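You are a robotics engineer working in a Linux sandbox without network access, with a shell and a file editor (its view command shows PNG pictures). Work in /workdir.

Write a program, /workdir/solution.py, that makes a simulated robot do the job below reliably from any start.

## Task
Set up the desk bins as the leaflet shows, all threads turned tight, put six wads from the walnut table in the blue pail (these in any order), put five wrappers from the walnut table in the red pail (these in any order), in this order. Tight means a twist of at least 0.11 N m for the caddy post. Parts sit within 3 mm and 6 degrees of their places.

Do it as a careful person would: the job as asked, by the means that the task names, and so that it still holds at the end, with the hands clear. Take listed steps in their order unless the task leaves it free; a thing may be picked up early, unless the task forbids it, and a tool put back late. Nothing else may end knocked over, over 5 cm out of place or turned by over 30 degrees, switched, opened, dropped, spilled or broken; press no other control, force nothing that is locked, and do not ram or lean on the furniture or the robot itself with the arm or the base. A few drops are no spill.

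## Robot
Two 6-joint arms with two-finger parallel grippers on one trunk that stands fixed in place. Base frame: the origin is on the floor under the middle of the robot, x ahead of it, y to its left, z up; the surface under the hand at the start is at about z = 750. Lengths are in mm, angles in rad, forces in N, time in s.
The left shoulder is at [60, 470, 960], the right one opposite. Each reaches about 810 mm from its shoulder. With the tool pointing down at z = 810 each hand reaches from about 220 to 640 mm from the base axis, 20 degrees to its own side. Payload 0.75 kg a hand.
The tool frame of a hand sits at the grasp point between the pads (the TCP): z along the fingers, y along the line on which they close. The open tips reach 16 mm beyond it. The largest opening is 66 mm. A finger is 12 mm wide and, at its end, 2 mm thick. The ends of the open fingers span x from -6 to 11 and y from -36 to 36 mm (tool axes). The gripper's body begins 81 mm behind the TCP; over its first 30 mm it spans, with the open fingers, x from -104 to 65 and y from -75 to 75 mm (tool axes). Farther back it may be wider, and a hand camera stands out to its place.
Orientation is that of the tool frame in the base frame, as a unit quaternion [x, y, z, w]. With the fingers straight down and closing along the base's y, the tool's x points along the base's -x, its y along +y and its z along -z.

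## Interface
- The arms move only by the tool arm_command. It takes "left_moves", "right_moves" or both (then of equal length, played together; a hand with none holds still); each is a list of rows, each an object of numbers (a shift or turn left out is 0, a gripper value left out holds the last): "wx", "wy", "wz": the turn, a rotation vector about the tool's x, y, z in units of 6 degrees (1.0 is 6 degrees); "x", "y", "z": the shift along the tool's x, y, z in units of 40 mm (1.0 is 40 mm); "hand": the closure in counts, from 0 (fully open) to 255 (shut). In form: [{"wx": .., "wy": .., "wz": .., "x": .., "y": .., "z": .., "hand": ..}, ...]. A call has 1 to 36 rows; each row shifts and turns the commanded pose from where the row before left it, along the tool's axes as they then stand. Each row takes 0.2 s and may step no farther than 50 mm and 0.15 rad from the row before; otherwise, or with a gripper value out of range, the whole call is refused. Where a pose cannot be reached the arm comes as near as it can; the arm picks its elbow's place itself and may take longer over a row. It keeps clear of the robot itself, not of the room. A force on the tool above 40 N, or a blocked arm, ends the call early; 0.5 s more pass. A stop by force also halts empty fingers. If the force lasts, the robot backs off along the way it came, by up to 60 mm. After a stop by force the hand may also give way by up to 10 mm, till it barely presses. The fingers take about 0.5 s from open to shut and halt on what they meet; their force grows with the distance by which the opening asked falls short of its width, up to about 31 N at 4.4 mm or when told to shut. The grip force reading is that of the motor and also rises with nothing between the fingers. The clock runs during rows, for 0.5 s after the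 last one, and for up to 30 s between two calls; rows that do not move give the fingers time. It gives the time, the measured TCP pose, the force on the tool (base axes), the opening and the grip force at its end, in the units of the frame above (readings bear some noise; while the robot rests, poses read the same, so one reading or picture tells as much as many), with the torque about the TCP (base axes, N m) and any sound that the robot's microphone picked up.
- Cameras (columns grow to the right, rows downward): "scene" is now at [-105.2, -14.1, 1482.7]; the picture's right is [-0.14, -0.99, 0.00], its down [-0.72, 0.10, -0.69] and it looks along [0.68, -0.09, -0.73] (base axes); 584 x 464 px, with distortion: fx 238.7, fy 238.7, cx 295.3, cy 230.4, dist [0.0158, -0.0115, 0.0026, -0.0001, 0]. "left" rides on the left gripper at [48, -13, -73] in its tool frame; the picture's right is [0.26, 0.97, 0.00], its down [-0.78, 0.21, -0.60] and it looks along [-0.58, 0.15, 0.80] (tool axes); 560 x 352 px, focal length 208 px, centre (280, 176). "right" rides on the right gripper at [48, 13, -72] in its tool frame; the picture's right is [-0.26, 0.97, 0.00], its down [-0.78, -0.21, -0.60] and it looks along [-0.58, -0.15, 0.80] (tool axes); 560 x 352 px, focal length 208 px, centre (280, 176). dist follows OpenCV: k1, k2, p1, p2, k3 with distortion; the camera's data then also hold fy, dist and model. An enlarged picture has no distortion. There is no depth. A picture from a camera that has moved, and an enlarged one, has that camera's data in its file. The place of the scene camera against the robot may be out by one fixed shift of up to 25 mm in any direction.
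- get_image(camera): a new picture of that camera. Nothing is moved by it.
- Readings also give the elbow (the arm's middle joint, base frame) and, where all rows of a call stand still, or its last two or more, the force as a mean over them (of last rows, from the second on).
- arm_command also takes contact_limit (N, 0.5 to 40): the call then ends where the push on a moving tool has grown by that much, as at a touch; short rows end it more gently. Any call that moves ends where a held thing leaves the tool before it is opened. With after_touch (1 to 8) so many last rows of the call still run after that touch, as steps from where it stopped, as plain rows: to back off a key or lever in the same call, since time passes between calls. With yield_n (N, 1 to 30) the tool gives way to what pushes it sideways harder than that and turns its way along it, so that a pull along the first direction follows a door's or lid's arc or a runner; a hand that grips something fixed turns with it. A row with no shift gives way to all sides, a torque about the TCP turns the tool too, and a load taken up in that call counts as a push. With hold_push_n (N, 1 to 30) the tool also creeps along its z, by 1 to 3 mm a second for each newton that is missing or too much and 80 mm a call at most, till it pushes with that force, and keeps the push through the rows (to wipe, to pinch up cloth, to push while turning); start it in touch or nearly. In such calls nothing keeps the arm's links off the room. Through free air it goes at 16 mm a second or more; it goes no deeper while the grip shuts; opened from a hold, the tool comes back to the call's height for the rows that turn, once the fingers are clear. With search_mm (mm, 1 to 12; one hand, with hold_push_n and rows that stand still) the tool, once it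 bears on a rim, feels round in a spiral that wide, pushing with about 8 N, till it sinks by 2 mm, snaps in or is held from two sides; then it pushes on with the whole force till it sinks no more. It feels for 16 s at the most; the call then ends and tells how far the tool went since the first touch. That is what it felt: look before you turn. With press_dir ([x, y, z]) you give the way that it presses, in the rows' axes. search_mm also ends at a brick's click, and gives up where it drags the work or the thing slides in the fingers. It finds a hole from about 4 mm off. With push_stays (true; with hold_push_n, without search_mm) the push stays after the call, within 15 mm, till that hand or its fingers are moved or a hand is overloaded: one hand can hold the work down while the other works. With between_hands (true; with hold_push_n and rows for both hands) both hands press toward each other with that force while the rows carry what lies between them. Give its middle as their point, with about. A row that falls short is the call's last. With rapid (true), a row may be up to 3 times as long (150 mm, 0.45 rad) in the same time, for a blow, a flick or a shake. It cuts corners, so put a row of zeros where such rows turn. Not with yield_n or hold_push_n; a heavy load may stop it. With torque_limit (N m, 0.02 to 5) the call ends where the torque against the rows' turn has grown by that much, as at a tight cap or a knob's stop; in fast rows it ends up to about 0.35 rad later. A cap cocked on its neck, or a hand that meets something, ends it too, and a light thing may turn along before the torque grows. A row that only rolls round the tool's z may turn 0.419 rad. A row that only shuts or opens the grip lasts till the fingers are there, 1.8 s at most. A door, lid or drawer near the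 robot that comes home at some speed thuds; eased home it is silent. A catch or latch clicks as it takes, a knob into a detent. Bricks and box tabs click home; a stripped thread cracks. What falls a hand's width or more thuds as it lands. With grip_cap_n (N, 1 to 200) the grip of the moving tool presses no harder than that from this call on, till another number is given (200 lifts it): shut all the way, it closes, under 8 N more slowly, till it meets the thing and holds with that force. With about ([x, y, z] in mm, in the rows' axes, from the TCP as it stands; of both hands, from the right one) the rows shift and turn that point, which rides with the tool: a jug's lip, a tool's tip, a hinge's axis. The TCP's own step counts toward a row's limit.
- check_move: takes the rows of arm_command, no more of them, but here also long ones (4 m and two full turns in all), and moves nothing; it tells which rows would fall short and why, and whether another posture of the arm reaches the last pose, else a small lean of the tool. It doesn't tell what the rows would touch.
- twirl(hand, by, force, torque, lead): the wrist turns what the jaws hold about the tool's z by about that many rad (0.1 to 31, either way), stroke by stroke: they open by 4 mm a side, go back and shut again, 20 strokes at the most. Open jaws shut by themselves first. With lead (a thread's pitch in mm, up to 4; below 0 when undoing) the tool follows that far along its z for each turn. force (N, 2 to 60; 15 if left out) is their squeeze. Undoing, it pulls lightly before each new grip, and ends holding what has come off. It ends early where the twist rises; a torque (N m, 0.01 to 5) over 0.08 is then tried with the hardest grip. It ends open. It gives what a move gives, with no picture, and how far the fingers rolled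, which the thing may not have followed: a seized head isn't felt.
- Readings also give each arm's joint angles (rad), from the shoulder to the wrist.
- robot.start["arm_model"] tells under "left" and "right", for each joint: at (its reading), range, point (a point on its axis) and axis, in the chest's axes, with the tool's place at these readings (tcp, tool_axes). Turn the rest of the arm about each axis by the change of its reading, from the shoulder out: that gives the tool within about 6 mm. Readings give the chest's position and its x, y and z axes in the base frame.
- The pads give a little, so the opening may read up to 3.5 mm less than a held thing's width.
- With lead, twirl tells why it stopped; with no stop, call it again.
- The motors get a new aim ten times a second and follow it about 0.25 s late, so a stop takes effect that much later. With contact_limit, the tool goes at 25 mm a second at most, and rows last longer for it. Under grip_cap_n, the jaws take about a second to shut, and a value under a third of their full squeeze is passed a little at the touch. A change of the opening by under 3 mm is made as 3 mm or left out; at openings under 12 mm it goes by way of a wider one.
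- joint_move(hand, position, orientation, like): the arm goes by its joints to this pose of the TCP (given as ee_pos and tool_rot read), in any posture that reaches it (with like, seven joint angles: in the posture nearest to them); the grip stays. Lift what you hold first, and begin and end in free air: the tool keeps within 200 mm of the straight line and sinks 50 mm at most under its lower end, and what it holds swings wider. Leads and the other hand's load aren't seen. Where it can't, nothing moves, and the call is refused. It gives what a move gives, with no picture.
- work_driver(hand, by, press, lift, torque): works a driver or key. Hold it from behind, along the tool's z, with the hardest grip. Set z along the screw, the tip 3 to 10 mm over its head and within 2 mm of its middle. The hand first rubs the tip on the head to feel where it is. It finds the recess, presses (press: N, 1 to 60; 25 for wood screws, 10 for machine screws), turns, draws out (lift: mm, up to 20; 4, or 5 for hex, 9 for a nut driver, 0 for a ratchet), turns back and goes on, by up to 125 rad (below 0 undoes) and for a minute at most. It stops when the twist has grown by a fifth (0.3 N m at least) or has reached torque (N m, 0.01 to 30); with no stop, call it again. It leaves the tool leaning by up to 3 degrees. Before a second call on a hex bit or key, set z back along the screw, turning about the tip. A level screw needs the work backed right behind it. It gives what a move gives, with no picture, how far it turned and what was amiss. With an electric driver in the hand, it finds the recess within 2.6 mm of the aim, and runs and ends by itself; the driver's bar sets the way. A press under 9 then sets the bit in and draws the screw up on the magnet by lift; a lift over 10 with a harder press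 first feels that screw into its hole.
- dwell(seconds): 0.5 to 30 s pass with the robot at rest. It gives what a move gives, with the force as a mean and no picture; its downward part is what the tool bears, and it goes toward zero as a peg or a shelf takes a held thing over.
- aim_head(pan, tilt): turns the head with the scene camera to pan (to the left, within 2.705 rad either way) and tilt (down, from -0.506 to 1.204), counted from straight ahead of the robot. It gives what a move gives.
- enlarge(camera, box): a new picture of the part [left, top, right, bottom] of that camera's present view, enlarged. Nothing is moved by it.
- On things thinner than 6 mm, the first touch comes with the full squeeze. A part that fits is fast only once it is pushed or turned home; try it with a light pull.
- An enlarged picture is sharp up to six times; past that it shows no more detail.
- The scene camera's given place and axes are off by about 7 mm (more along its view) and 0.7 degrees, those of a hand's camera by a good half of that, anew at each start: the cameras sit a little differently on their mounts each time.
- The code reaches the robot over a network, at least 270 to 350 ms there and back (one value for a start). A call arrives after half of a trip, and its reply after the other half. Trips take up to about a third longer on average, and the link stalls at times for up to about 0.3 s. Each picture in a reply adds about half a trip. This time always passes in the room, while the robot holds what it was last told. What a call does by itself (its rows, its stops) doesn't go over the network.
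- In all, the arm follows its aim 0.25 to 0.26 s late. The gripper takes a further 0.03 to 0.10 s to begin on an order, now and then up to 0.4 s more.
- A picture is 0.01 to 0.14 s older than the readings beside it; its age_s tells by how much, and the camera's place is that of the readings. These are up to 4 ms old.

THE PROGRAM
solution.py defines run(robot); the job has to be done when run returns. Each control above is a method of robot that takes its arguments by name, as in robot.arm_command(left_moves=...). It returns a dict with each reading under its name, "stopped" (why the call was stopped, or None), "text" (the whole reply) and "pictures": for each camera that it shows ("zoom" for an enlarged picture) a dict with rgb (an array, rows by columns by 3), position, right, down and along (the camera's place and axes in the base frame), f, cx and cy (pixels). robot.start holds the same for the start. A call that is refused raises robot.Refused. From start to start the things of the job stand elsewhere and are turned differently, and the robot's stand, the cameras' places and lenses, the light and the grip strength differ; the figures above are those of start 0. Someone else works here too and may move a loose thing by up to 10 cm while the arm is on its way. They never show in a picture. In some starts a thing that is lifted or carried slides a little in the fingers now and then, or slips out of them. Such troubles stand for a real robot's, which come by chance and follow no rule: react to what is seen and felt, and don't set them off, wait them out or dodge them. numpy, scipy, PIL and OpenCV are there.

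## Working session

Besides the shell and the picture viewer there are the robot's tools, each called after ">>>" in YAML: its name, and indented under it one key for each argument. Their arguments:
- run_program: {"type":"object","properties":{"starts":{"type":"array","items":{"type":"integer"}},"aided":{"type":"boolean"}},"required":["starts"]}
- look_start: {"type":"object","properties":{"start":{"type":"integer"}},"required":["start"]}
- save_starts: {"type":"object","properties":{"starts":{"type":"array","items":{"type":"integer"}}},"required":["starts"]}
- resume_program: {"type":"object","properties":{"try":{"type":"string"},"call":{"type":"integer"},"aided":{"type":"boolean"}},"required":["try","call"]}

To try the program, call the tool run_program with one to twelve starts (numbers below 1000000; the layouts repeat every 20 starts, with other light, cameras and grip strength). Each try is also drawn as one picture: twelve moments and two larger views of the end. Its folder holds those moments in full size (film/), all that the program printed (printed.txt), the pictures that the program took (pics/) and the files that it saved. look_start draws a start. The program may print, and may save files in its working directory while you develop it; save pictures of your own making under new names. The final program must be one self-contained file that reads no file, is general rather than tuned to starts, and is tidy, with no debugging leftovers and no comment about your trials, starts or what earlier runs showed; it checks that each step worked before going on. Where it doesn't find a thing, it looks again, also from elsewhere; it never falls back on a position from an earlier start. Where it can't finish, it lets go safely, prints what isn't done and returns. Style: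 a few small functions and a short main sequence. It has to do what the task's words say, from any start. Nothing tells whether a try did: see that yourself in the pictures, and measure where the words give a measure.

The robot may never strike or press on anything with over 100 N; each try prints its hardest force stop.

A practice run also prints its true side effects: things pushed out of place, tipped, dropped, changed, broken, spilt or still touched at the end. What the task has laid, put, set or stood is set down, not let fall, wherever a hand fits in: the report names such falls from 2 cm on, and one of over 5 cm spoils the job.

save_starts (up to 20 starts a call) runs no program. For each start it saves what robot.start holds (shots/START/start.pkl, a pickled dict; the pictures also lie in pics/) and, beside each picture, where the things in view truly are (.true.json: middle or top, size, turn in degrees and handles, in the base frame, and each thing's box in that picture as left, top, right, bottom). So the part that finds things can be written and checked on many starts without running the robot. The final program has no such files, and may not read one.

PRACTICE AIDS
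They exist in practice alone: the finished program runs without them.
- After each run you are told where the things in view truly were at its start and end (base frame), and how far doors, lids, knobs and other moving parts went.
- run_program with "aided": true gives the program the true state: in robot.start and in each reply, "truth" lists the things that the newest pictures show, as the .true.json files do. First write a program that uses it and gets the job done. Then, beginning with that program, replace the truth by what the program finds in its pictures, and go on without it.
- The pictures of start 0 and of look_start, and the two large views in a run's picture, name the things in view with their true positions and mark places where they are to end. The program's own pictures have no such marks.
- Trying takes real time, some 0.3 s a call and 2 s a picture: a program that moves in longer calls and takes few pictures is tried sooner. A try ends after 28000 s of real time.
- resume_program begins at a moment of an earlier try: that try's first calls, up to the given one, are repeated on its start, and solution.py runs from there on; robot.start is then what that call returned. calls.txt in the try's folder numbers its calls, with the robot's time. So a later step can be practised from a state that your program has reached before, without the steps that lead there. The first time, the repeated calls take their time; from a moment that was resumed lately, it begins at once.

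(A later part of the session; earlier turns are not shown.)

```bash
cd /workdir && cat src/72_raking.py src/85_litter.py src/75_caddy.py
```

```text
# ---------------------------------------------------------------- raking litter that the fingers cannot take

RAKE_OPENING, RAKE_LIFT = 18.0, slide(z=30)
# where the fingertips are set down: so far beside a piece's middle, behind its end and above the table
BEHIND = ((0, 5, 2), (0, -1, 2), (-20, 0, 2), (20, 0, 2))
ON_TOP = ((0, -11, 6), (0, -22, 12))
RAKINGS = [(lean, *touchdown) for touchdowns in (BEHIND, ON_TOP) for lean in (0, 25 * DEG, 42 * DEG) for touchdown in touchdowns]


def raking_poses(bench, arm, track, least_lean):
    """Tool poses that lead both fingertips abreast along a track, leaning as far as the reach demands; or None."""
    lean = np.maximum(np.interp(distance(track, arm.shoulder), (570, 690, 740), (0, 32 * DEG, 52 * DEG)), least_lean)
    heading, roll = block(np.arange(-75, 76, 15) * DEG if least_lean else (0,), ALL_ROUND).T[..., None]
    tools = slide(*track[:, :3, 3].T) @ spin(Z, arm.bearing(track) + heading) @ DOWN @ spin(Y, -lean) @ spin(Z, roll) @ slide(z=-16)
    angles = arm.angles_for(np.stack([tools, RAKE_LIFT @ tools @ slide(z=-35)], 2))
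    free = leeway(angles).min((1, 2)) * (abs(np.diff(angles, axis=1)).max((1, 2, 3)) < 0.8)
    askew = abs(tools[:, 0, :3, Y] @ unit((track[-1] - track[0])[:3, 3])) + 2 * abs(tools[:, 0, Z, Y])
    rows = np.flatnonzero((free > 0) & (askew < 0.7))
    gaps = Room(bench.kit(), bench.leaflet + [3, 0]).clearance(arm, angles[rows], RAKE_OPENING, enough=12)
    gaps = gaps.reshape(-1, 2 * len(track)).min(1)
    merit = np.where(gaps > 4, 1 + gaps / 12 + np.minimum(free[rows], 0.3) - askew[rows], 0)
    return tools[rows[merit.argmax()]] if merit.any() else None


def rake(bench, arm, tools):
    """Sets the fingertips down behind a piece of litter, or on it, and draws it along with them."""
    if distance(arm.shoulder, tools[-1]) > distance(arm.shoulder, tools[0]) - 20:
        tools = slide(z=3.5) @ tools  # fingertips that are pushed over the table dig in
    park(bench, but=arm)
    arm.grip(RAKE_OPENING)
    travel(bench, arm, arm.angles_for(RAKE_LIFT @ tools[0] @ slide(z=-35)))
    arm.go(RAKE_LIFT @ tools[0])
    arm.go(tools[0], 8, contact_limit=20)
    arm.relax()
    tools = slide(z=max((arm.pose - tools[0])[2, 3] - 4, 0)) @ tools
    arm.follow(arm.angles_for(tools[1:], LOWEST[2]), 12, push=1, contact_limit=25)
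    arm.go(RAKE_LIFT @ arm.pose)
    arm.grip(66)
    look_round(bench)


def rake_free(bench, piece):
    """Rakes a piece of litter to the nearest spot where it can be taken; gives False if there is no way."""
    if piece not in bench.poses:
        return False
    watcher = hover_over(bench, bench.poses[piece], (190, 270))
    if watcher and not examine(bench, watcher, piece) and choose(bench, piece, grips_of(piece), bench.arms):
        return True
    start, kit = bench.poses[piece], Room(bench.kit(), bench.leaflet)
    spots = free_spots(bench, piece, start[:2, 3] + bench.vary(15, 2))
    spots = spots[in_easy_reach(bench.left, spots, 560) | in_easy_reach(bench.right, spots, 560)]
    ways = spots - start[:2, 3]
    kinds = np.c_[np.arctan2(*ways.T[::-1]) // (8 * DEG), np.linalg.norm(ways, axis=1) // 50]
    spots = spots[np.sort(np.unique(kinds, axis=0, return_index=True)[1])]  # the nearest one for each heading and length
    tracks = (between(start, on_table(*spot, yaw_of(start)), 6) for spot in spots)
    clear = itertools.islice((track for track in tracks if stays_clear(kit, track, circle(piece.radius, 10, count=12))), 50)
    for (lean, beside, gap, height), track in itertools.product(RAKINGS + bench.vary(1.5, 4) * [0, 1, 1, 0], clear):
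        back = unit((track[0] - track[-1])[:3, 3])
        behind = back * (np.linalg.norm(back @ start[:3, :3] * piece.corners.max(0)) + gap) + np.cross(back, [0, 0, beside])
        for arm in sorted(bench.arms, key=lambda arm: distance(arm.shoulder, start)):
            tools = raking_poses(bench, arm, slide(*behind[:2], height) @ track, lean)
            if tools is not None and choose(bench, piece, grips_of(piece), bench.arms, start=track[-1]):
                rake(bench, arm, tools)
                return True
    return False

# ---------------------------------------------------------------- the litter

DEPTHS = np.arange(-45, 46, 5)
SWING = np.outer(np.linspace(25, 0, 18) * DEG, [1, 0, 0, 0, 0, 0])


def way_into(bench, arm, pail, opening):
    """Joint angles that bring the load over the pail, the tool's pose in its mouth, and how deep it can go with this opening.

    The arm swings in from behind the bins and low over the rim, so that the load passes over no other pail.
    """
    mouth, room = seat(bench, pail) @ slide(z=124), bench.room()
    lean, roll = block(np.array([0, 8, 13, 16, 19, 22, 28, 36]) * DEG, ALL_ROUND).T
    tools = slide(*mouth[:3, 3]) @ spin(Z, arm.bearing(mouth)) @ DOWN @ spin(Y, -lean) @ spin(Z, roll)
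    angles = arm.angles_for(tools[:, None] @ slide(z=DEPTHS))
    gaps = room.clearance(arm, angles, opening, load_points(arm), 8).reshape(len(tools), -1)
    steps = ((leeway(angles) > 0.05) & (gaps > 6)).cumprod(1).sum(1)
    swings = arm.angles_for(clear_of_knob(bench, mouth) @ inverse(mouth) @ tools @ slide(z=DEPTHS[0]))[:, None] + arm.sign * SWING
    spare = room.clearance(arm, swings, arm.opening, load_points(arm), 16).reshape(len(tools), -1).min(1)
    clear = (spare > 7) & (leeway(swings).min(1) > 0.02)
    best = np.argmax(np.where(steps > 6, steps + 0.6 * spare * clear - 0.5 * abs(angles[:, 0, 5] - arm.angles[5]), -99))
    if steps[best] <= 6:
        raise Trouble(f'the {arm.side} hand does not reach into the {pail.name}')
    return swings[best] if clear[best] else angles[best, :1], tools[best], DEPTHS[steps[best] - 1]


def put_in_pail(bench, arm, pail):
    """Lowers the load into the pail as far as the fingers have room, and lets go."""
    opening = min(arm.opening + 10, 66)
    way, mouth, depth = way_into(bench, arm, pail, opening)
    park(bench)
    try:
        travel(bench, arm, *way)
        mouth = check_caddy(bench, arm) @ mouth
        arm.go(mouth @ slide(z=depth), 10)
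    except Trouble:
        if arm.load or distance(arm.pose, mouth) > 60:
            raise
        return  # what slips out over the pail falls into it
    arm.grip(opening)
    arm.load = None
    arm.go(mouth @ slide(z=-35))
    arm.grip(66)


def take_nearest(bench, name, grips, arms):
    """Goes for the nearest piece of this kind that the first arm can take, or else the second; gives False if there is none."""
    for arm in arms:
        for piece in sorted(bench.litter(name), key=lambda piece: distance(bench.poses[piece], arm.shoulder)):
            choice = choose(bench, piece, grips, [arm])
            if choice:
                take(bench, arm, piece, grips, choice[1])
                return True
    return False


def tackle(bench, name, pail):
    """Takes a known piece of this kind, or rakes one to where it can be taken; gives False if there is none."""
    arms = bench.arms if pail is BLUE_PAIL else bench.arms[::-1]
    return (take_nearest(bench, name, GRIPS[name], arms)
            or bench.failures % 3 < 2 and any(rake_free(bench, piece) for piece in bench.litter(name))
            or take_nearest(bench, name, ASLANT, arms))


def seek(bench, name, pail, lookouts):
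    """Looks for a piece to tackle: with the scene camera, and then with the hands' cameras from the lookouts."""
    look_round(bench)
    for lookout in lookouts:
        if tackle(bench, name, pail):
            return True
        look_down_on(bench, lookout)
    return tackle(bench, name, pail)


def loaded_arm(bench):
    return next((arm for arm in bench.arms if arm.load), None)


def bin_piece(bench, name, pail):
    for _ in range(8):
        if loaded_arm(bench):
            return put_in_pail(bench, loaded_arm(bench), pail)
        if not (tackle(bench, name, pail) or seek(bench, name, pail, LOOKOUTS)):
            raise Trouble(f'no further {name} is to be had')
    raise Trouble(f'the {name} could not be taken')


def bin_strays(bench, name, pail):
    """Looks the table over, also behind the bins, for pieces of this kind that have not stayed in the pail."""
    for _ in range(8):
        if loaded_arm(bench):
            put_in_pail(bench, loaded_arm(bench), pail)
        elif not seek(bench, name, pail, LOOKOUTS[:1]):
            return
    raise Trouble(f'a {name} is still on the table')


# ---------------------------------------------------------------- bringing the caddy within reach of both arms

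WORK_X, WORK_YAW, TURNING_X = 346.0, -90 * DEG, 400.0
BODY_X = 256.0  # by its own readings, the robot lets a hand with a sign come no nearer to its body
BY_BOTH_WELLS = Grips(from_above(slide(0, WELL_Y, 28) @ spin(Z, np.pi / 2), LEANS[2:-2]), 66, (50, 60))
WELL_WALLS = slide([[-WELL_X], [WELL_X]], WELL_Y) @ all_round(54.5, 0)
BY_ONE_WALL = Grips(resting(from_above(WELL_WALLS) @ MID_PAD, 0, PLATE + 5), 26, (2.5, 10))
BY_ONE_WALL.drawbacks = np.linalg.norm(BY_ONE_WALL.poses[:, :2, 3], axis=1) / 40
FOOTPRINT = box_points((-150, 150), (-74, 74), (10, 25))


def room_for_signs(bench, caddy):
    """How much nearer than at this pose the caddy could stand, for both hands still to get to the signs' slots."""
    angles = [arm.angles_for(caddy @ SEATS[sign] @ sign_grips(-arm.sign).poses[0]) for arm, sign in zip(bench.arms, SIGNS)]
    return (bench.left.shoulder @ joint_frames(np.array(angles))[-1])[:, 0, 3].min() - BODY_X


def workplace(bench):
    """The caddy's place: as far ahead as the signs need, as far right as the right hand needs to stand upright over the post."""
    ahead = WORK_X + max(16 - room_for_signs(bench, on_table(WORK_X, 0, WORK_YAW)), 0)
    places = on_table(ahead, np.arange(0, -61, -5), WORK_YAW)
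    elbow = bench.right.angles_for(places @ SEATS[POST] @ GRIPS['post'].upright().poses[0] @ slide(z=-HEADROOM))[:, 2]
    return places[np.argmax(np.minimum(elbow, 0.62))]


def turn_to_go(pose):
    return wrap(WORK_YAW - yaw_of(pose))


def caddy_lane(pose, goal):
    """The outline of the ground that the caddy will cross, and that the hands need beside it."""
    areas = [apply(pose, FOOTPRINT * [1.1, 1, 1]), apply(goal, FOOTPRINT * [1.25, 1.2, 1])]
    if abs(turn_to_go(pose)) > 35 * DEG:
        areas.append(circle(180, 0, TURNING_X))
    return cv2.convexHull(np.vstack(areas)[:, :2].astype(np.float32))[:, 0]


def clear_lane(bench):
    """Moves the small things out of the caddy's way as far as it can, each to the side of the arm that will need it."""
    lane = caddy_lane(bench.poses[CADDY], workplace(bench))
    behind = bench.poses[CADDY][0, 3] + 40
    for _ in range(20):
        in_way = [part for part, pose in bench.poses.items() if part is not CADDY and part is not RACK and not part.sunk
                  and depth_in(lane, pose[None, :2, 3])[0] > -min(part.radius, 30) and pose[0, 3] < behind]
        if not (any(move_aside(bench, part, lane, wanted) for wanted in (True, False) for part in in_way)
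                or any(rake_free(bench, part) for part in in_way if part not in LOOSE)):
            return


def move_aside(bench, part, lane, to_its_side):
    arm = bench.arm_for(part)
    spots = free_spots(bench, part, np.array([330, 330 * arm.sign]) if to_its_side else bench.poses[part][:2, 3], lane)
    return shift_to(bench, part, spots[in_easy_reach(arm, spots)] if to_its_side else spots, lambda place: True)


def next_stages(pose, goal):
    """Where the caddy might go next and by which grips, the best first."""
    x, y, yaw, turn = pose[0, 3], pose[1, 3], yaw_of(pose), turn_to_go(pose)
    if abs(turn) < 35 * DEG:
        yield goal, BY_BOTH_WELLS
        if x < TURNING_X + 40:
            yield goal, BY_ONE_WALL
    else:
        for grips, share in itertools.product((BY_BOTH_WELLS, BY_ONE_WALL), (1, 0.5)):
            if x < TURNING_X + 40:
                yield on_table(TURNING_X, 0, yaw + share * np.clip(turn, -100 * DEG, 100 * DEG)), grips
        yield on_table(TURNING_X, 0, yaw), BY_BOTH_WELLS
    for grips, step, share in itertools.product((BY_BOTH_WELLS, BY_ONE_WALL), (130, 70), (1, 0.4)):
        if x > TURNING_X + 20:
            yield on_table(max(x - step, TURNING_X), y * share, yaw), grips
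    yield on_table(x + 15, y + np.sign(y) * 40, yaw), BY_ONE_WALL


def drag_once(bench):
    """Takes the caddy a stage on; litter that could not be cleared is pushed along if there is no way past it."""
    for passed_over in ((CADDY,), (CADDY, *bench.litter('wad', 'wrapper'))):
        others = bench.room(dict.fromkeys(passed_over))
        for goal, grips in next_stages(bench.poses[CADDY], workplace(bench)):
            if stays_clear(others, between(bench.poses[CADDY], goal), FOOTPRINT) and lead_to(bench, CADDY, grips, goal):
                return bench.place_caddy(bench.poses[CADDY])
    raise Trouble('there is no way to draw the caddy nearer')


def fetch_caddy(bench, slack):
    for _ in range(8):
        look_round(bench)
        off = abs(change_between(bench.poses[CADDY], workplace(bench)))
        if (off < slack * np.array([7, 12, 1, 1, 1, 5 * DEG])).all() and room_for_signs(bench, bench.poses[CADDY]) > 0:
            return
        clear_lane(bench)
        drag_once(bench)
    raise Trouble('the caddy does not come to its place')
```

```bash
cd /workdir && cat src/50_bench.py src/60_routes.py
```

```text
# ---------------------------------------------------------------- what is where on the table

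LOOSE = (BLUE_PAIL, RED_PAIL, YELLOW_RING, GREEN_RING, KNOB, RED_SIGN, BLUE_SIGN, POST)


class Bench:
    """The robot, and the poses of all things as they were last seen."""

    def __init__(self, robot):
        self.robot = robot
        self.left, self.right = self.arms = Arm(robot, 'left'), Arm(robot, 'right')
        self.poses, self.mounted = {}, set()
        self.wide = self.map = None
        self.decoys = []  # places where the table only looks like litter to the scene camera
        self.failures, self.chance = 0, np.random.default_rng(0)
        self.leaflet = np.array([[TABLE_X[1], -100], [TABLE_X[1], 100], [TABLE_X[1] + 50, 0]])

    def vary(self, spread, count):
        """Random numbers that grow with the failures of the present step, so that no try repeats the last."""
        return self.chance.normal(0, spread * min(self.failures, 3), count)

    def aim_head(self):
        self.robot.aim_head(pan=0, tilt=0.85)
        picture = self.robot.get_image(camera='scene')['pictures']['scene']
        self.wide = View(picture, camera_pose(picture))

    def scene_view(self, picture):
        view = View(picture, self.wide.pose)
        for arm in self.arms:
            arm.hide(view, whole_arm=True)
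        return view

    def look(self, points, margin=4):
        """An enlarged view of these points from the scene camera."""
        return self.scene_view(zoom(self.robot, 'scene', self.wide, self.wide.project(points), margin))

    def overview(self):
        pixels = self.wide.project(block(TABLE_X, TABLE_Y, (TABLE, TABLE + 20)))
        (left, top), (right, bottom) = np.clip([pixels.min(0), pixels.max(0)], 0, self.wide.rgb.shape[1::-1])
        cuts = np.linspace(left, right, 4)
        tiles = [zoom(self.robot, 'scene', self.wide, np.array([[a, top - 6], [b, bottom]]), 3) for a, b in zip(cuts, cuts[1:])]
        return self.scene_view(stitch(tiles))

    def place_caddy(self, pose):
        self.poses[CADDY] = on_table(*pose[:2, 3], yaw_of(pose))
        self.poses.update({part: self.poses[CADDY] @ SEATS[part] for part in self.mounted})

    def shape(self, part):
        """The part as it shows now."""
        if part is CADDY:
            return assembly(self.mounted)
        if RING_OF.get(part) in self.mounted:
            part_to_ring = inverse(SEATS[part]) @ SEATS[RING_OF[part]]
            pieces = part.pieces + [piece.moved(part_to_ring) for piece in RING_OF[part].pieces]
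            return replace(part, pieces=pieces, sunk=hidden_foot(part))
        return replace(part, sunk=hidden_foot(part)) if part in self.mounted else part

    def find_caddy(self, view, spread=ON_TABLE):
        """The caddy's pose: near where it was, or else where its blue and its red side show."""
        shape = self.shape(CADDY)
        sides = (blobs(view, view.mask(part.colour), TABLE + (75 if part in self.mounted else PLATE), 900) for part in PAILS)
        guesses = [on_table(*(blue + red)[:2] / 2, np.arctan2(*(red - blue)[1::-1])) @ slide(y=-WELL_Y)
                   for blue, red in itertools.product(*sides) if abs(np.linalg.norm((red - blue)[:2]) - 2 * WELL_X) < 25]
        best, best_share = None, 0.4
        for guess in (self.poses.get(CADDY), search(view, shape, guesses, 20)[1]):
            if guess is not None and best_share < 0.6:
                pose, share = fit([(self.look(apply(guess, shape.corners)), shape)], guess, spread, (10, 7, 4, 2) * 2 + (1.2, 1.2))
                if share > best_share:
                    best, best_share = pose, share
        if best is None:
            raise Trouble('the caddy is not to be seen')
        return best

    def find(self, part, view):
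        """The pose of a loose part wherever the view shows it; or None."""
        lift = RACK_FLOOR if part.sunk else 0
        seeds = blobs(view, view.mask(part.colour), TABLE + lift + (part.height + part.sunk) / 2, 250)
        if part is POST and BLUE_SIGN in self.poses:
            seeds = np.vstack([seeds, apply(self.poses[BLUE_SIGN], [0, 35, 0])])
        seeds = [seed for seed in seeds if TABLE_X[0] < seed[0] < TABLE_X[1] and TABLE_Y[0] < seed[1] < TABLE_Y[1]]
        found = [search(view, part, [on_table(*seed[:2], yaw, lift) for yaw in part.yaws], part.radius + 20) for seed in seeds]
        least = 0.45 - 0.07 * min(self.failures, 4)  # a hand's camera will check a doubtful match
        right, left = self.map.sides if self.map else TABLE_Y
        for _, guess in sorted((hit for hit in found if hit[0] > 0.25), key=lambda hit: (not right < hit[1][1, 3] < left, -hit[0])):
            pose, share = fit([(view, part)], guess, ON_TABLE)
            if least - 0.15 < share < 0.55:
                pose, share = fit([(self.look(apply(pose, part.corners), 8), part)], pose, ON_TABLE)
            if share > least:
                return pose
        return None

    def survey(self):
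        """Looks at the whole table and finds the loose parts and the litter anew, but for what an arm hides."""
        view = self.overview()
        caddy = self.find_caddy(view)
        self.poses = {part: pose for part, pose in self.poses.items() if part not in (self.left.load, self.right.load)
                      and (part in (CADDY, RACK) or (view.silhouette(part, pose) & view.hidden).any())}
        self.place_caddy(caddy)
        self.note_parts(view)
        for part, offset in ((BLUE_SIGN, 0), (RED_SIGN, 35)):
            if part in self.poses and part not in self.mounted:
                self.poses[RACK] = self.poses[part] @ slide(0, offset, -RACK_FLOOR)
        if BLUE_SIGN not in self.poses and RED_SIGN in self.poses and RED_SIGN not in self.mounted:
            self.poses[BLUE_SIGN] = self.poses[RACK] @ slide(z=RACK_FLOOR)  # hidden behind the red one
        self.map = TableMap(view, TABLE_X, TABLE_Y, self.poses, whole_table=True)
        self.leaflet = cv2.convexHull(np.vstack([self.leaflet, self.map.leaflet()]).astype(np.float32))[:, 0]
        self.note_litter(self.map, self.decoys)

    def note_parts(self, view):
        """Seeks the loose parts that are missing; each known part's colours are first taken out of the view."""
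        missing = [part for part in LOOSE if part not in (*self.poses, *self.mounted, self.left.load, self.right.load)]
        for part in (*self.kit(), *missing):
            pose = self.poses[part] if part in self.poses else self.find(part, view)
            if pose is not None and part is not RACK:
                self.poses[part] = pose
                area = cv2.dilate(view.silhouette(part, pose, above=part.sunk), disc(5))
                for colour in {piece.colour for piece in part.pieces}:
                    view.mask(colour)[area > 0] = 0

    def note_litter(self, table_map, passed_over=()):
        known = [*passed_over, *(self.poses[piece] for piece in self.litter('wad', 'wrapper'))]
        for name, pose in table_map.litter(self.leaflet):
            if TABLE_X[0] < pose[0, 3] < TABLE_X[1] - 60 and all(distance(pose, other) > 38 for other in known):
                self.poses[scrap(name)] = pose

    def kit(self):
        return {part: pose for part, pose in self.poses.items() if part in (CADDY, RACK, *LOOSE)}

    def room(self, changes=()):
        """The room as it is, or with some things elsewhere or, for None, gone."""
        changes = dict(changes)
        if CADDY in changes:
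            changes.update({part: None if changes[CADDY] is None else changes[CADDY] @ SEATS[part] for part in self.mounted})
        return Room({part: pose for part, pose in {**self.poses, **changes}.items() if pose is not None}, self.leaflet)

    def arm_for(self, part):
        return self.left if part in (KNOB, BLUE_PAIL, YELLOW_RING) or part.name == 'wad' else self.right

    def litter(self, *names):
        return [part for part in self.poses if part.name in names]


# ---------------------------------------------------------------- keeping clear

PLATFORM_X, PLATFORM_TOP = 210.0, 835.0
SHOULDERS = [(60, y, 0, 58, TABLE, 1040) for y in (-470, 470)]


def box_points(*spans):
    points = block(*(np.linspace(a, b, 2 + int((b - a) / 25)) for a, b in spans))
    return points[((points == points.min(0)) | (points == points.max(0))).any(1)]


HAND_POINTS = np.vstack([box_points(*box) for box in HAND_BOXES])


class Room:
    """The table, the robot's platform and shoulders, the leaflet and the things on the table."""

    def __init__(self, poses, leaflet):
        tubes = [(*apply(pose, [x, y, 0])[:2], middle, half, pose[2, 3] + bottom, pose[2, 3] + top)
                 for part, pose in poses.items() for x, y, middle, half, bottom, top in part.tubes]
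        for a, b in zip(leaflet, np.roll(leaflet, 1, 0)):
            tubes += [(x + 12, y, 0, 15, TABLE, TABLE + 330) for x, y in np.linspace(a, b, 2 + int(np.linalg.norm(b - a) / 18))[1:]]
        self.tubes = np.array(tubes + SHOULDERS, np.float32)

    def gaps(self, points, enough=40, table=TABLE):
        """The distance of each point from the nearest thing, as far as it is below enough."""
        x, y, z = np.moveaxis(points.astype(np.float32), -1, 0)
        platform = np.maximum(0.9 * (x - PLATFORM_X) + 0.4 * (z - TABLE), z - PLATFORM_TOP)
        gaps = np.minimum(np.minimum(z - table, platform), enough)
        least, most = points.min((0, 1), initial=1e4), points.max((0, 1), initial=-1e4)
        for middle_x, middle_y, middle, half, bottom, top in self.tubes:
            span = middle + half + enough
            if not (least[0] - span < middle_x < most[0] + span and least[1] - span < middle_y < most[1] + span):
                continue
            near = (abs(x - middle_x) < span) & (abs(y - middle_y) < span) & (z < top + enough)
            beside = abs(np.hypot(x[near] - middle_x, y[near] - middle_y) - middle) - half
            above = np.maximum(z[near] - top, bottom - z[near])
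            gap = np.hypot(np.maximum(beside, 0), np.maximum(above, 0)) + np.minimum(np.maximum(beside, above), 0)
            gaps[near] = np.minimum(gaps[near], gap)
        return gaps

    def clearance(self, arm, angles, opening, load=None, enough=40):
        """For each row of joint angles, how near the hand, the forearm and the load's points come to anything."""
        frames = arm.true_frames(np.reshape(angles, (-1, 6)))
        tip = np.vstack([finger_points(opening, 1), finger_points(opening, -1), np.empty((0, 3)) if load is None else load])
        forearm = apply(frames[2], block((0,), (0,), np.linspace(120, FOREARM, 5)))
        return np.min([self.gaps(apply(frames[-1], tip), enough, TABLE - 10).min(1),
                       self.gaps(apply(frames[-1], HAND_POINTS), enough + 4).min(1) - 4,
                       self.gaps(forearm, enough + 50).min(1) - 50], 0)


def load_points(arm):
    if arm.load is None:
        return None
    corners = arm.load.corners
    return apply(arm.load_pose, corners[::1 + len(corners) // 80])


def way_out(arm, pose, height, outreach):
    """Joint angles that lead from a pose straight up to this height, and then in to this distance from the shoulder."""
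    top, outward = slide(z=max(height - pose[2, 3], 0)) @ pose, (pose - arm.shoulder)[:2, 3]
    inner = slide(*outward * min(outreach / np.linalg.norm(outward) - 1, 0)) @ top
    return np.vstack([arm.line(pose, top), arm.line(top, inner)])


def route(room, arm, goal, margin):
    """The lowest way up, over and down to the goal's joint angles that keeps clear, else the clearest."""
    start, end = arm.pose, arm.true_frames(goal)[-1]
    if np.linalg.norm((start - end)[:3, 3]) < 25 and abs(goal - arm.angles).max() < 0.25:
        return [goal]
    at_ends = room.clearance(arm, [arm.angles, goal], arm.opening, load_points(arm), margin)
    options = []
    for height, outreach in itertools.product(min(start[2, 3], end[2, 3]) + np.arange(0, 360, 20), (np.inf, 560)):
        up, down = way_out(arm, start, height, outreach), way_out(arm, end, height, outreach)[::-1]
        over = np.linspace(up[-1], down[0], 2 + int(abs(down[0] - up[-1]).max() / 0.05))
        path = np.vstack([up, over, down])
        needed = np.repeat([0.7 * at_ends[0] - 1, margin - 1, 0.7 * at_ends[1] - 1], [len(up), len(over), len(down)])
        gaps = room.clearance(arm, path, arm.opening, load_points(arm), margin)
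        if leeway(path).min() > -0.15 and abs(path[:, 5]).max() < HIGHEST[5] + 0.08:
            if (gaps >= needed).all():
                return path
            options.append(((gaps - np.minimum(needed, 8)).min(), path))
    spare, path = max(options, key=lambda option: option[0], default=(-99, None))
    if spare < -4:
        raise Trouble(f'the {arm.side} arm has no clear way')
    return path


def travel(bench, arm, goal, *onward, margin=22):
    """Takes the hand, and what it holds, to these joint angles, and straight on through any further ones."""
    if onward or abs(goal - arm.angles).max() > 0.02:
        stopped = arm.follow([*route(bench.room(), arm, goal, margin), *onward], 30 if arm.load in LOOSE else 42)
        if stopped:
            raise Trouble(f'the {arm.side} arm was stopped: {stopped}')


def park(bench, but=None):
    """Takes the empty hands out of the scene camera's sight."""
    for arm in bench.arms:
        if arm is not but and not arm.load and abs(arm.home - arm.angles).max() > 0.05:
            travel(bench, arm, arm.home)
            arm.rest_at(arm.home)


# ---------------------------------------------------------------- looking about

LOOKOUTS = on_table(*np.transpose([(520, 0), (340, 290), (340, -290), (600, 280), (600, -280),
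                                   (360, 540), (360, -540), (620, 540), (620, -540)]))


def look_round(bench):
    park(bench)
    bench.survey()


def views_onto(bench, arm, place, most_slant, ranges, margin):
    """Joint angles, drawn at random, that show this place to the hand's camera."""
    bearing, slant, roll, away = bench.chance.uniform(
        (-np.pi, 0, -np.pi, ranges[0]), (np.pi, most_slant, np.pi, ranges[1]), (2500, 4)).T
    tools = (place @ spin(Z, bearing) @ spin(Y, slant) @ slide(z=away) @ DOWN @ spin(Z, roll)
             @ spin(Y, 20 * DEG) @ slide(*-arm.mount[:3, 3]))
    angles = arm.angles_for(tools)
    good = (leeway(angles) > 0.1) & (abs(angles[:, 3]) < 1.3) & (tools[:, 2, 2] < -0.5) & (tools[:, 1, 3] * arm.sign > -200)
    angles = angles[good][:300]
    return angles[bench.room().clearance(arm, angles, 66, enough=margin + 1) > margin]


def hover_over(bench, place, ranges):
    """Brings the nearer hand's camera over a place; gives that arm, or None if it does not get there."""
    arm = min(bench.arms, key=lambda arm: distance(arm.shoulder, place))
    angles = views_onto(bench, arm, place, 35 * DEG, ranges, 35)
    if not len(angles):
        return None
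    park(bench, but=arm)
    travel(bench, arm, angles[distance(arm.true_frames(angles)[-1] @ arm.mount, place).argmin()])
    return arm


def look_down_on(bench, place):
    """Seeks litter and missing parts round a place with the nearer hand's camera."""
    arm = hover_over(bench, place, (300, 380))
    if arm:
        view, span = arm.look(apply(place, circle(170, 0))), np.array([-190, 190])
        bench.note_parts(view)
        bench.note_litter(TableMap(view, place[0, 3] + span, place[1, 3] + span, bench.kit(), whole_table=True))


def look_for(bench, part):
    """Seeks a part from all the lookouts, once the scene camera has missed it twice."""
    for lookout in LOOKOUTS if bench.failures else ():
        look_down_on(bench, lookout)
        if part in bench.poses:
            return
    raise Trouble(f'the {part.name} is not to be seen')


# ---------------------------------------------------------------- calibrating the arms

def viewpoints(bench, arm, count, margin):
    """Joint angles that show the caddy to the hand's camera, as unlike each other and the earlier ones as may be."""
    angles = views_onto(bench, arm, bench.poses[CADDY], 58 * DEG, (190, 380), margin)
    chosen = [sighting[0] for sighting in arm.sightings] or [arm.home]
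    for _ in range(min(count, len(angles))):
        unlike = np.linalg.norm((angles[:, None] - chosen) * [1.5, 1.5, 1.5, 1.2, 1.2, 0.5], axis=2).min(1)
        chosen.append(angles[unlike.argmax()])
    return sorted(chosen[max(len(arm.sightings), 1):], key=lambda angles: angles[5])


def sight_caddy(bench, arm):
    """Finds the caddy in the hand's camera, and refits the arm's errors so that it lies where the scene camera saw it."""
    caddy, rough = bench.poses[CADDY], len(arm.sightings) < 3
    view = arm.look(apply(caddy, block((-150, 150), (-74, 74), (0, 30)) * (1.35 if rough else 1.05)))
    guess = search(view, CADDY, [caddy @ spin(Z, turn * DEG) for turn in (-6, 0, 6)], 70)[1] if rough else caddy
    pose, share = fit([(view, CADDY)], guess, FREE, (14, 8, 4, 2, 1.2, 1.2) if rough else (6, 4, 2, 1.2, 1.2))
    if share > 0.6 and distance(pose, caddy) < (25 if arm.sightings else 50):
        arm.sightings.append((arm.angles, inverse(view.pose) @ pose, caddy))
        arm.calibrate()


def calibrate(bench, arm, sightings, margin):
    """Shows the caddy to the hand's camera till the arm has so many sightings of it."""
    for _ in range(5):
        if len(arm.sightings) >= sightings:
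            return
        caddy, before = bench.poses[CADDY], (list(arm.sightings), arm.error)
        for angles in viewpoints(bench, arm, sightings + 1 - len(arm.sightings), margin):
            travel(bench, arm, angles, margin=margin - 10)
            sight_caddy(bench, arm)
        look_round(bench)
        if distance(bench.poses[CADDY], caddy) > 3:  # someone has moved it meanwhile
            arm.sightings, arm.error = before
    raise Trouble(f"the {arm.side} hand's camera does not find the caddy")


def get_ready(bench):
    for arm in bench.arms:
        start = arm.pose
        arm.follow(np.vstack([arm.line(start, slide(z=max(1040 - start[2, 3], 0)) @ start), arm.home]))
        arm.rest_at(arm.home)
    bench.aim_head()
    seen = bench.find_caddy(bench.overview(), FREE)
    bench.place_caddy(seen)
    bench.wide.pose = bench.poses[CADDY] @ inverse(seen) @ bench.wide.pose
    bench.survey()
    for arm in bench.arms:
        arm.find_fingers()


def calibrate_arms(bench, sightings, margin):
    """Calibrates both arms; what they then share of an offset is the scene camera's, and is taken out of all that is known."""
    for arm in bench.arms:
        calibrate(bench, arm, sightings, margin)
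    offset = (bench.left.error[6:8] + bench.right.error[6:8]) / 2
    back = slide(*-offset)
    bench.wide.pose, bench.leaflet = back @ bench.wide.pose, bench.leaflet - offset
    bench.poses = {part: back @ pose for part, pose in bench.poses.items()}
    for arm in bench.arms:
        arm.error[6:8] -= offset
        arm.sightings = [(angles, seen, back @ true) for angles, seen, true in arm.sightings]
```

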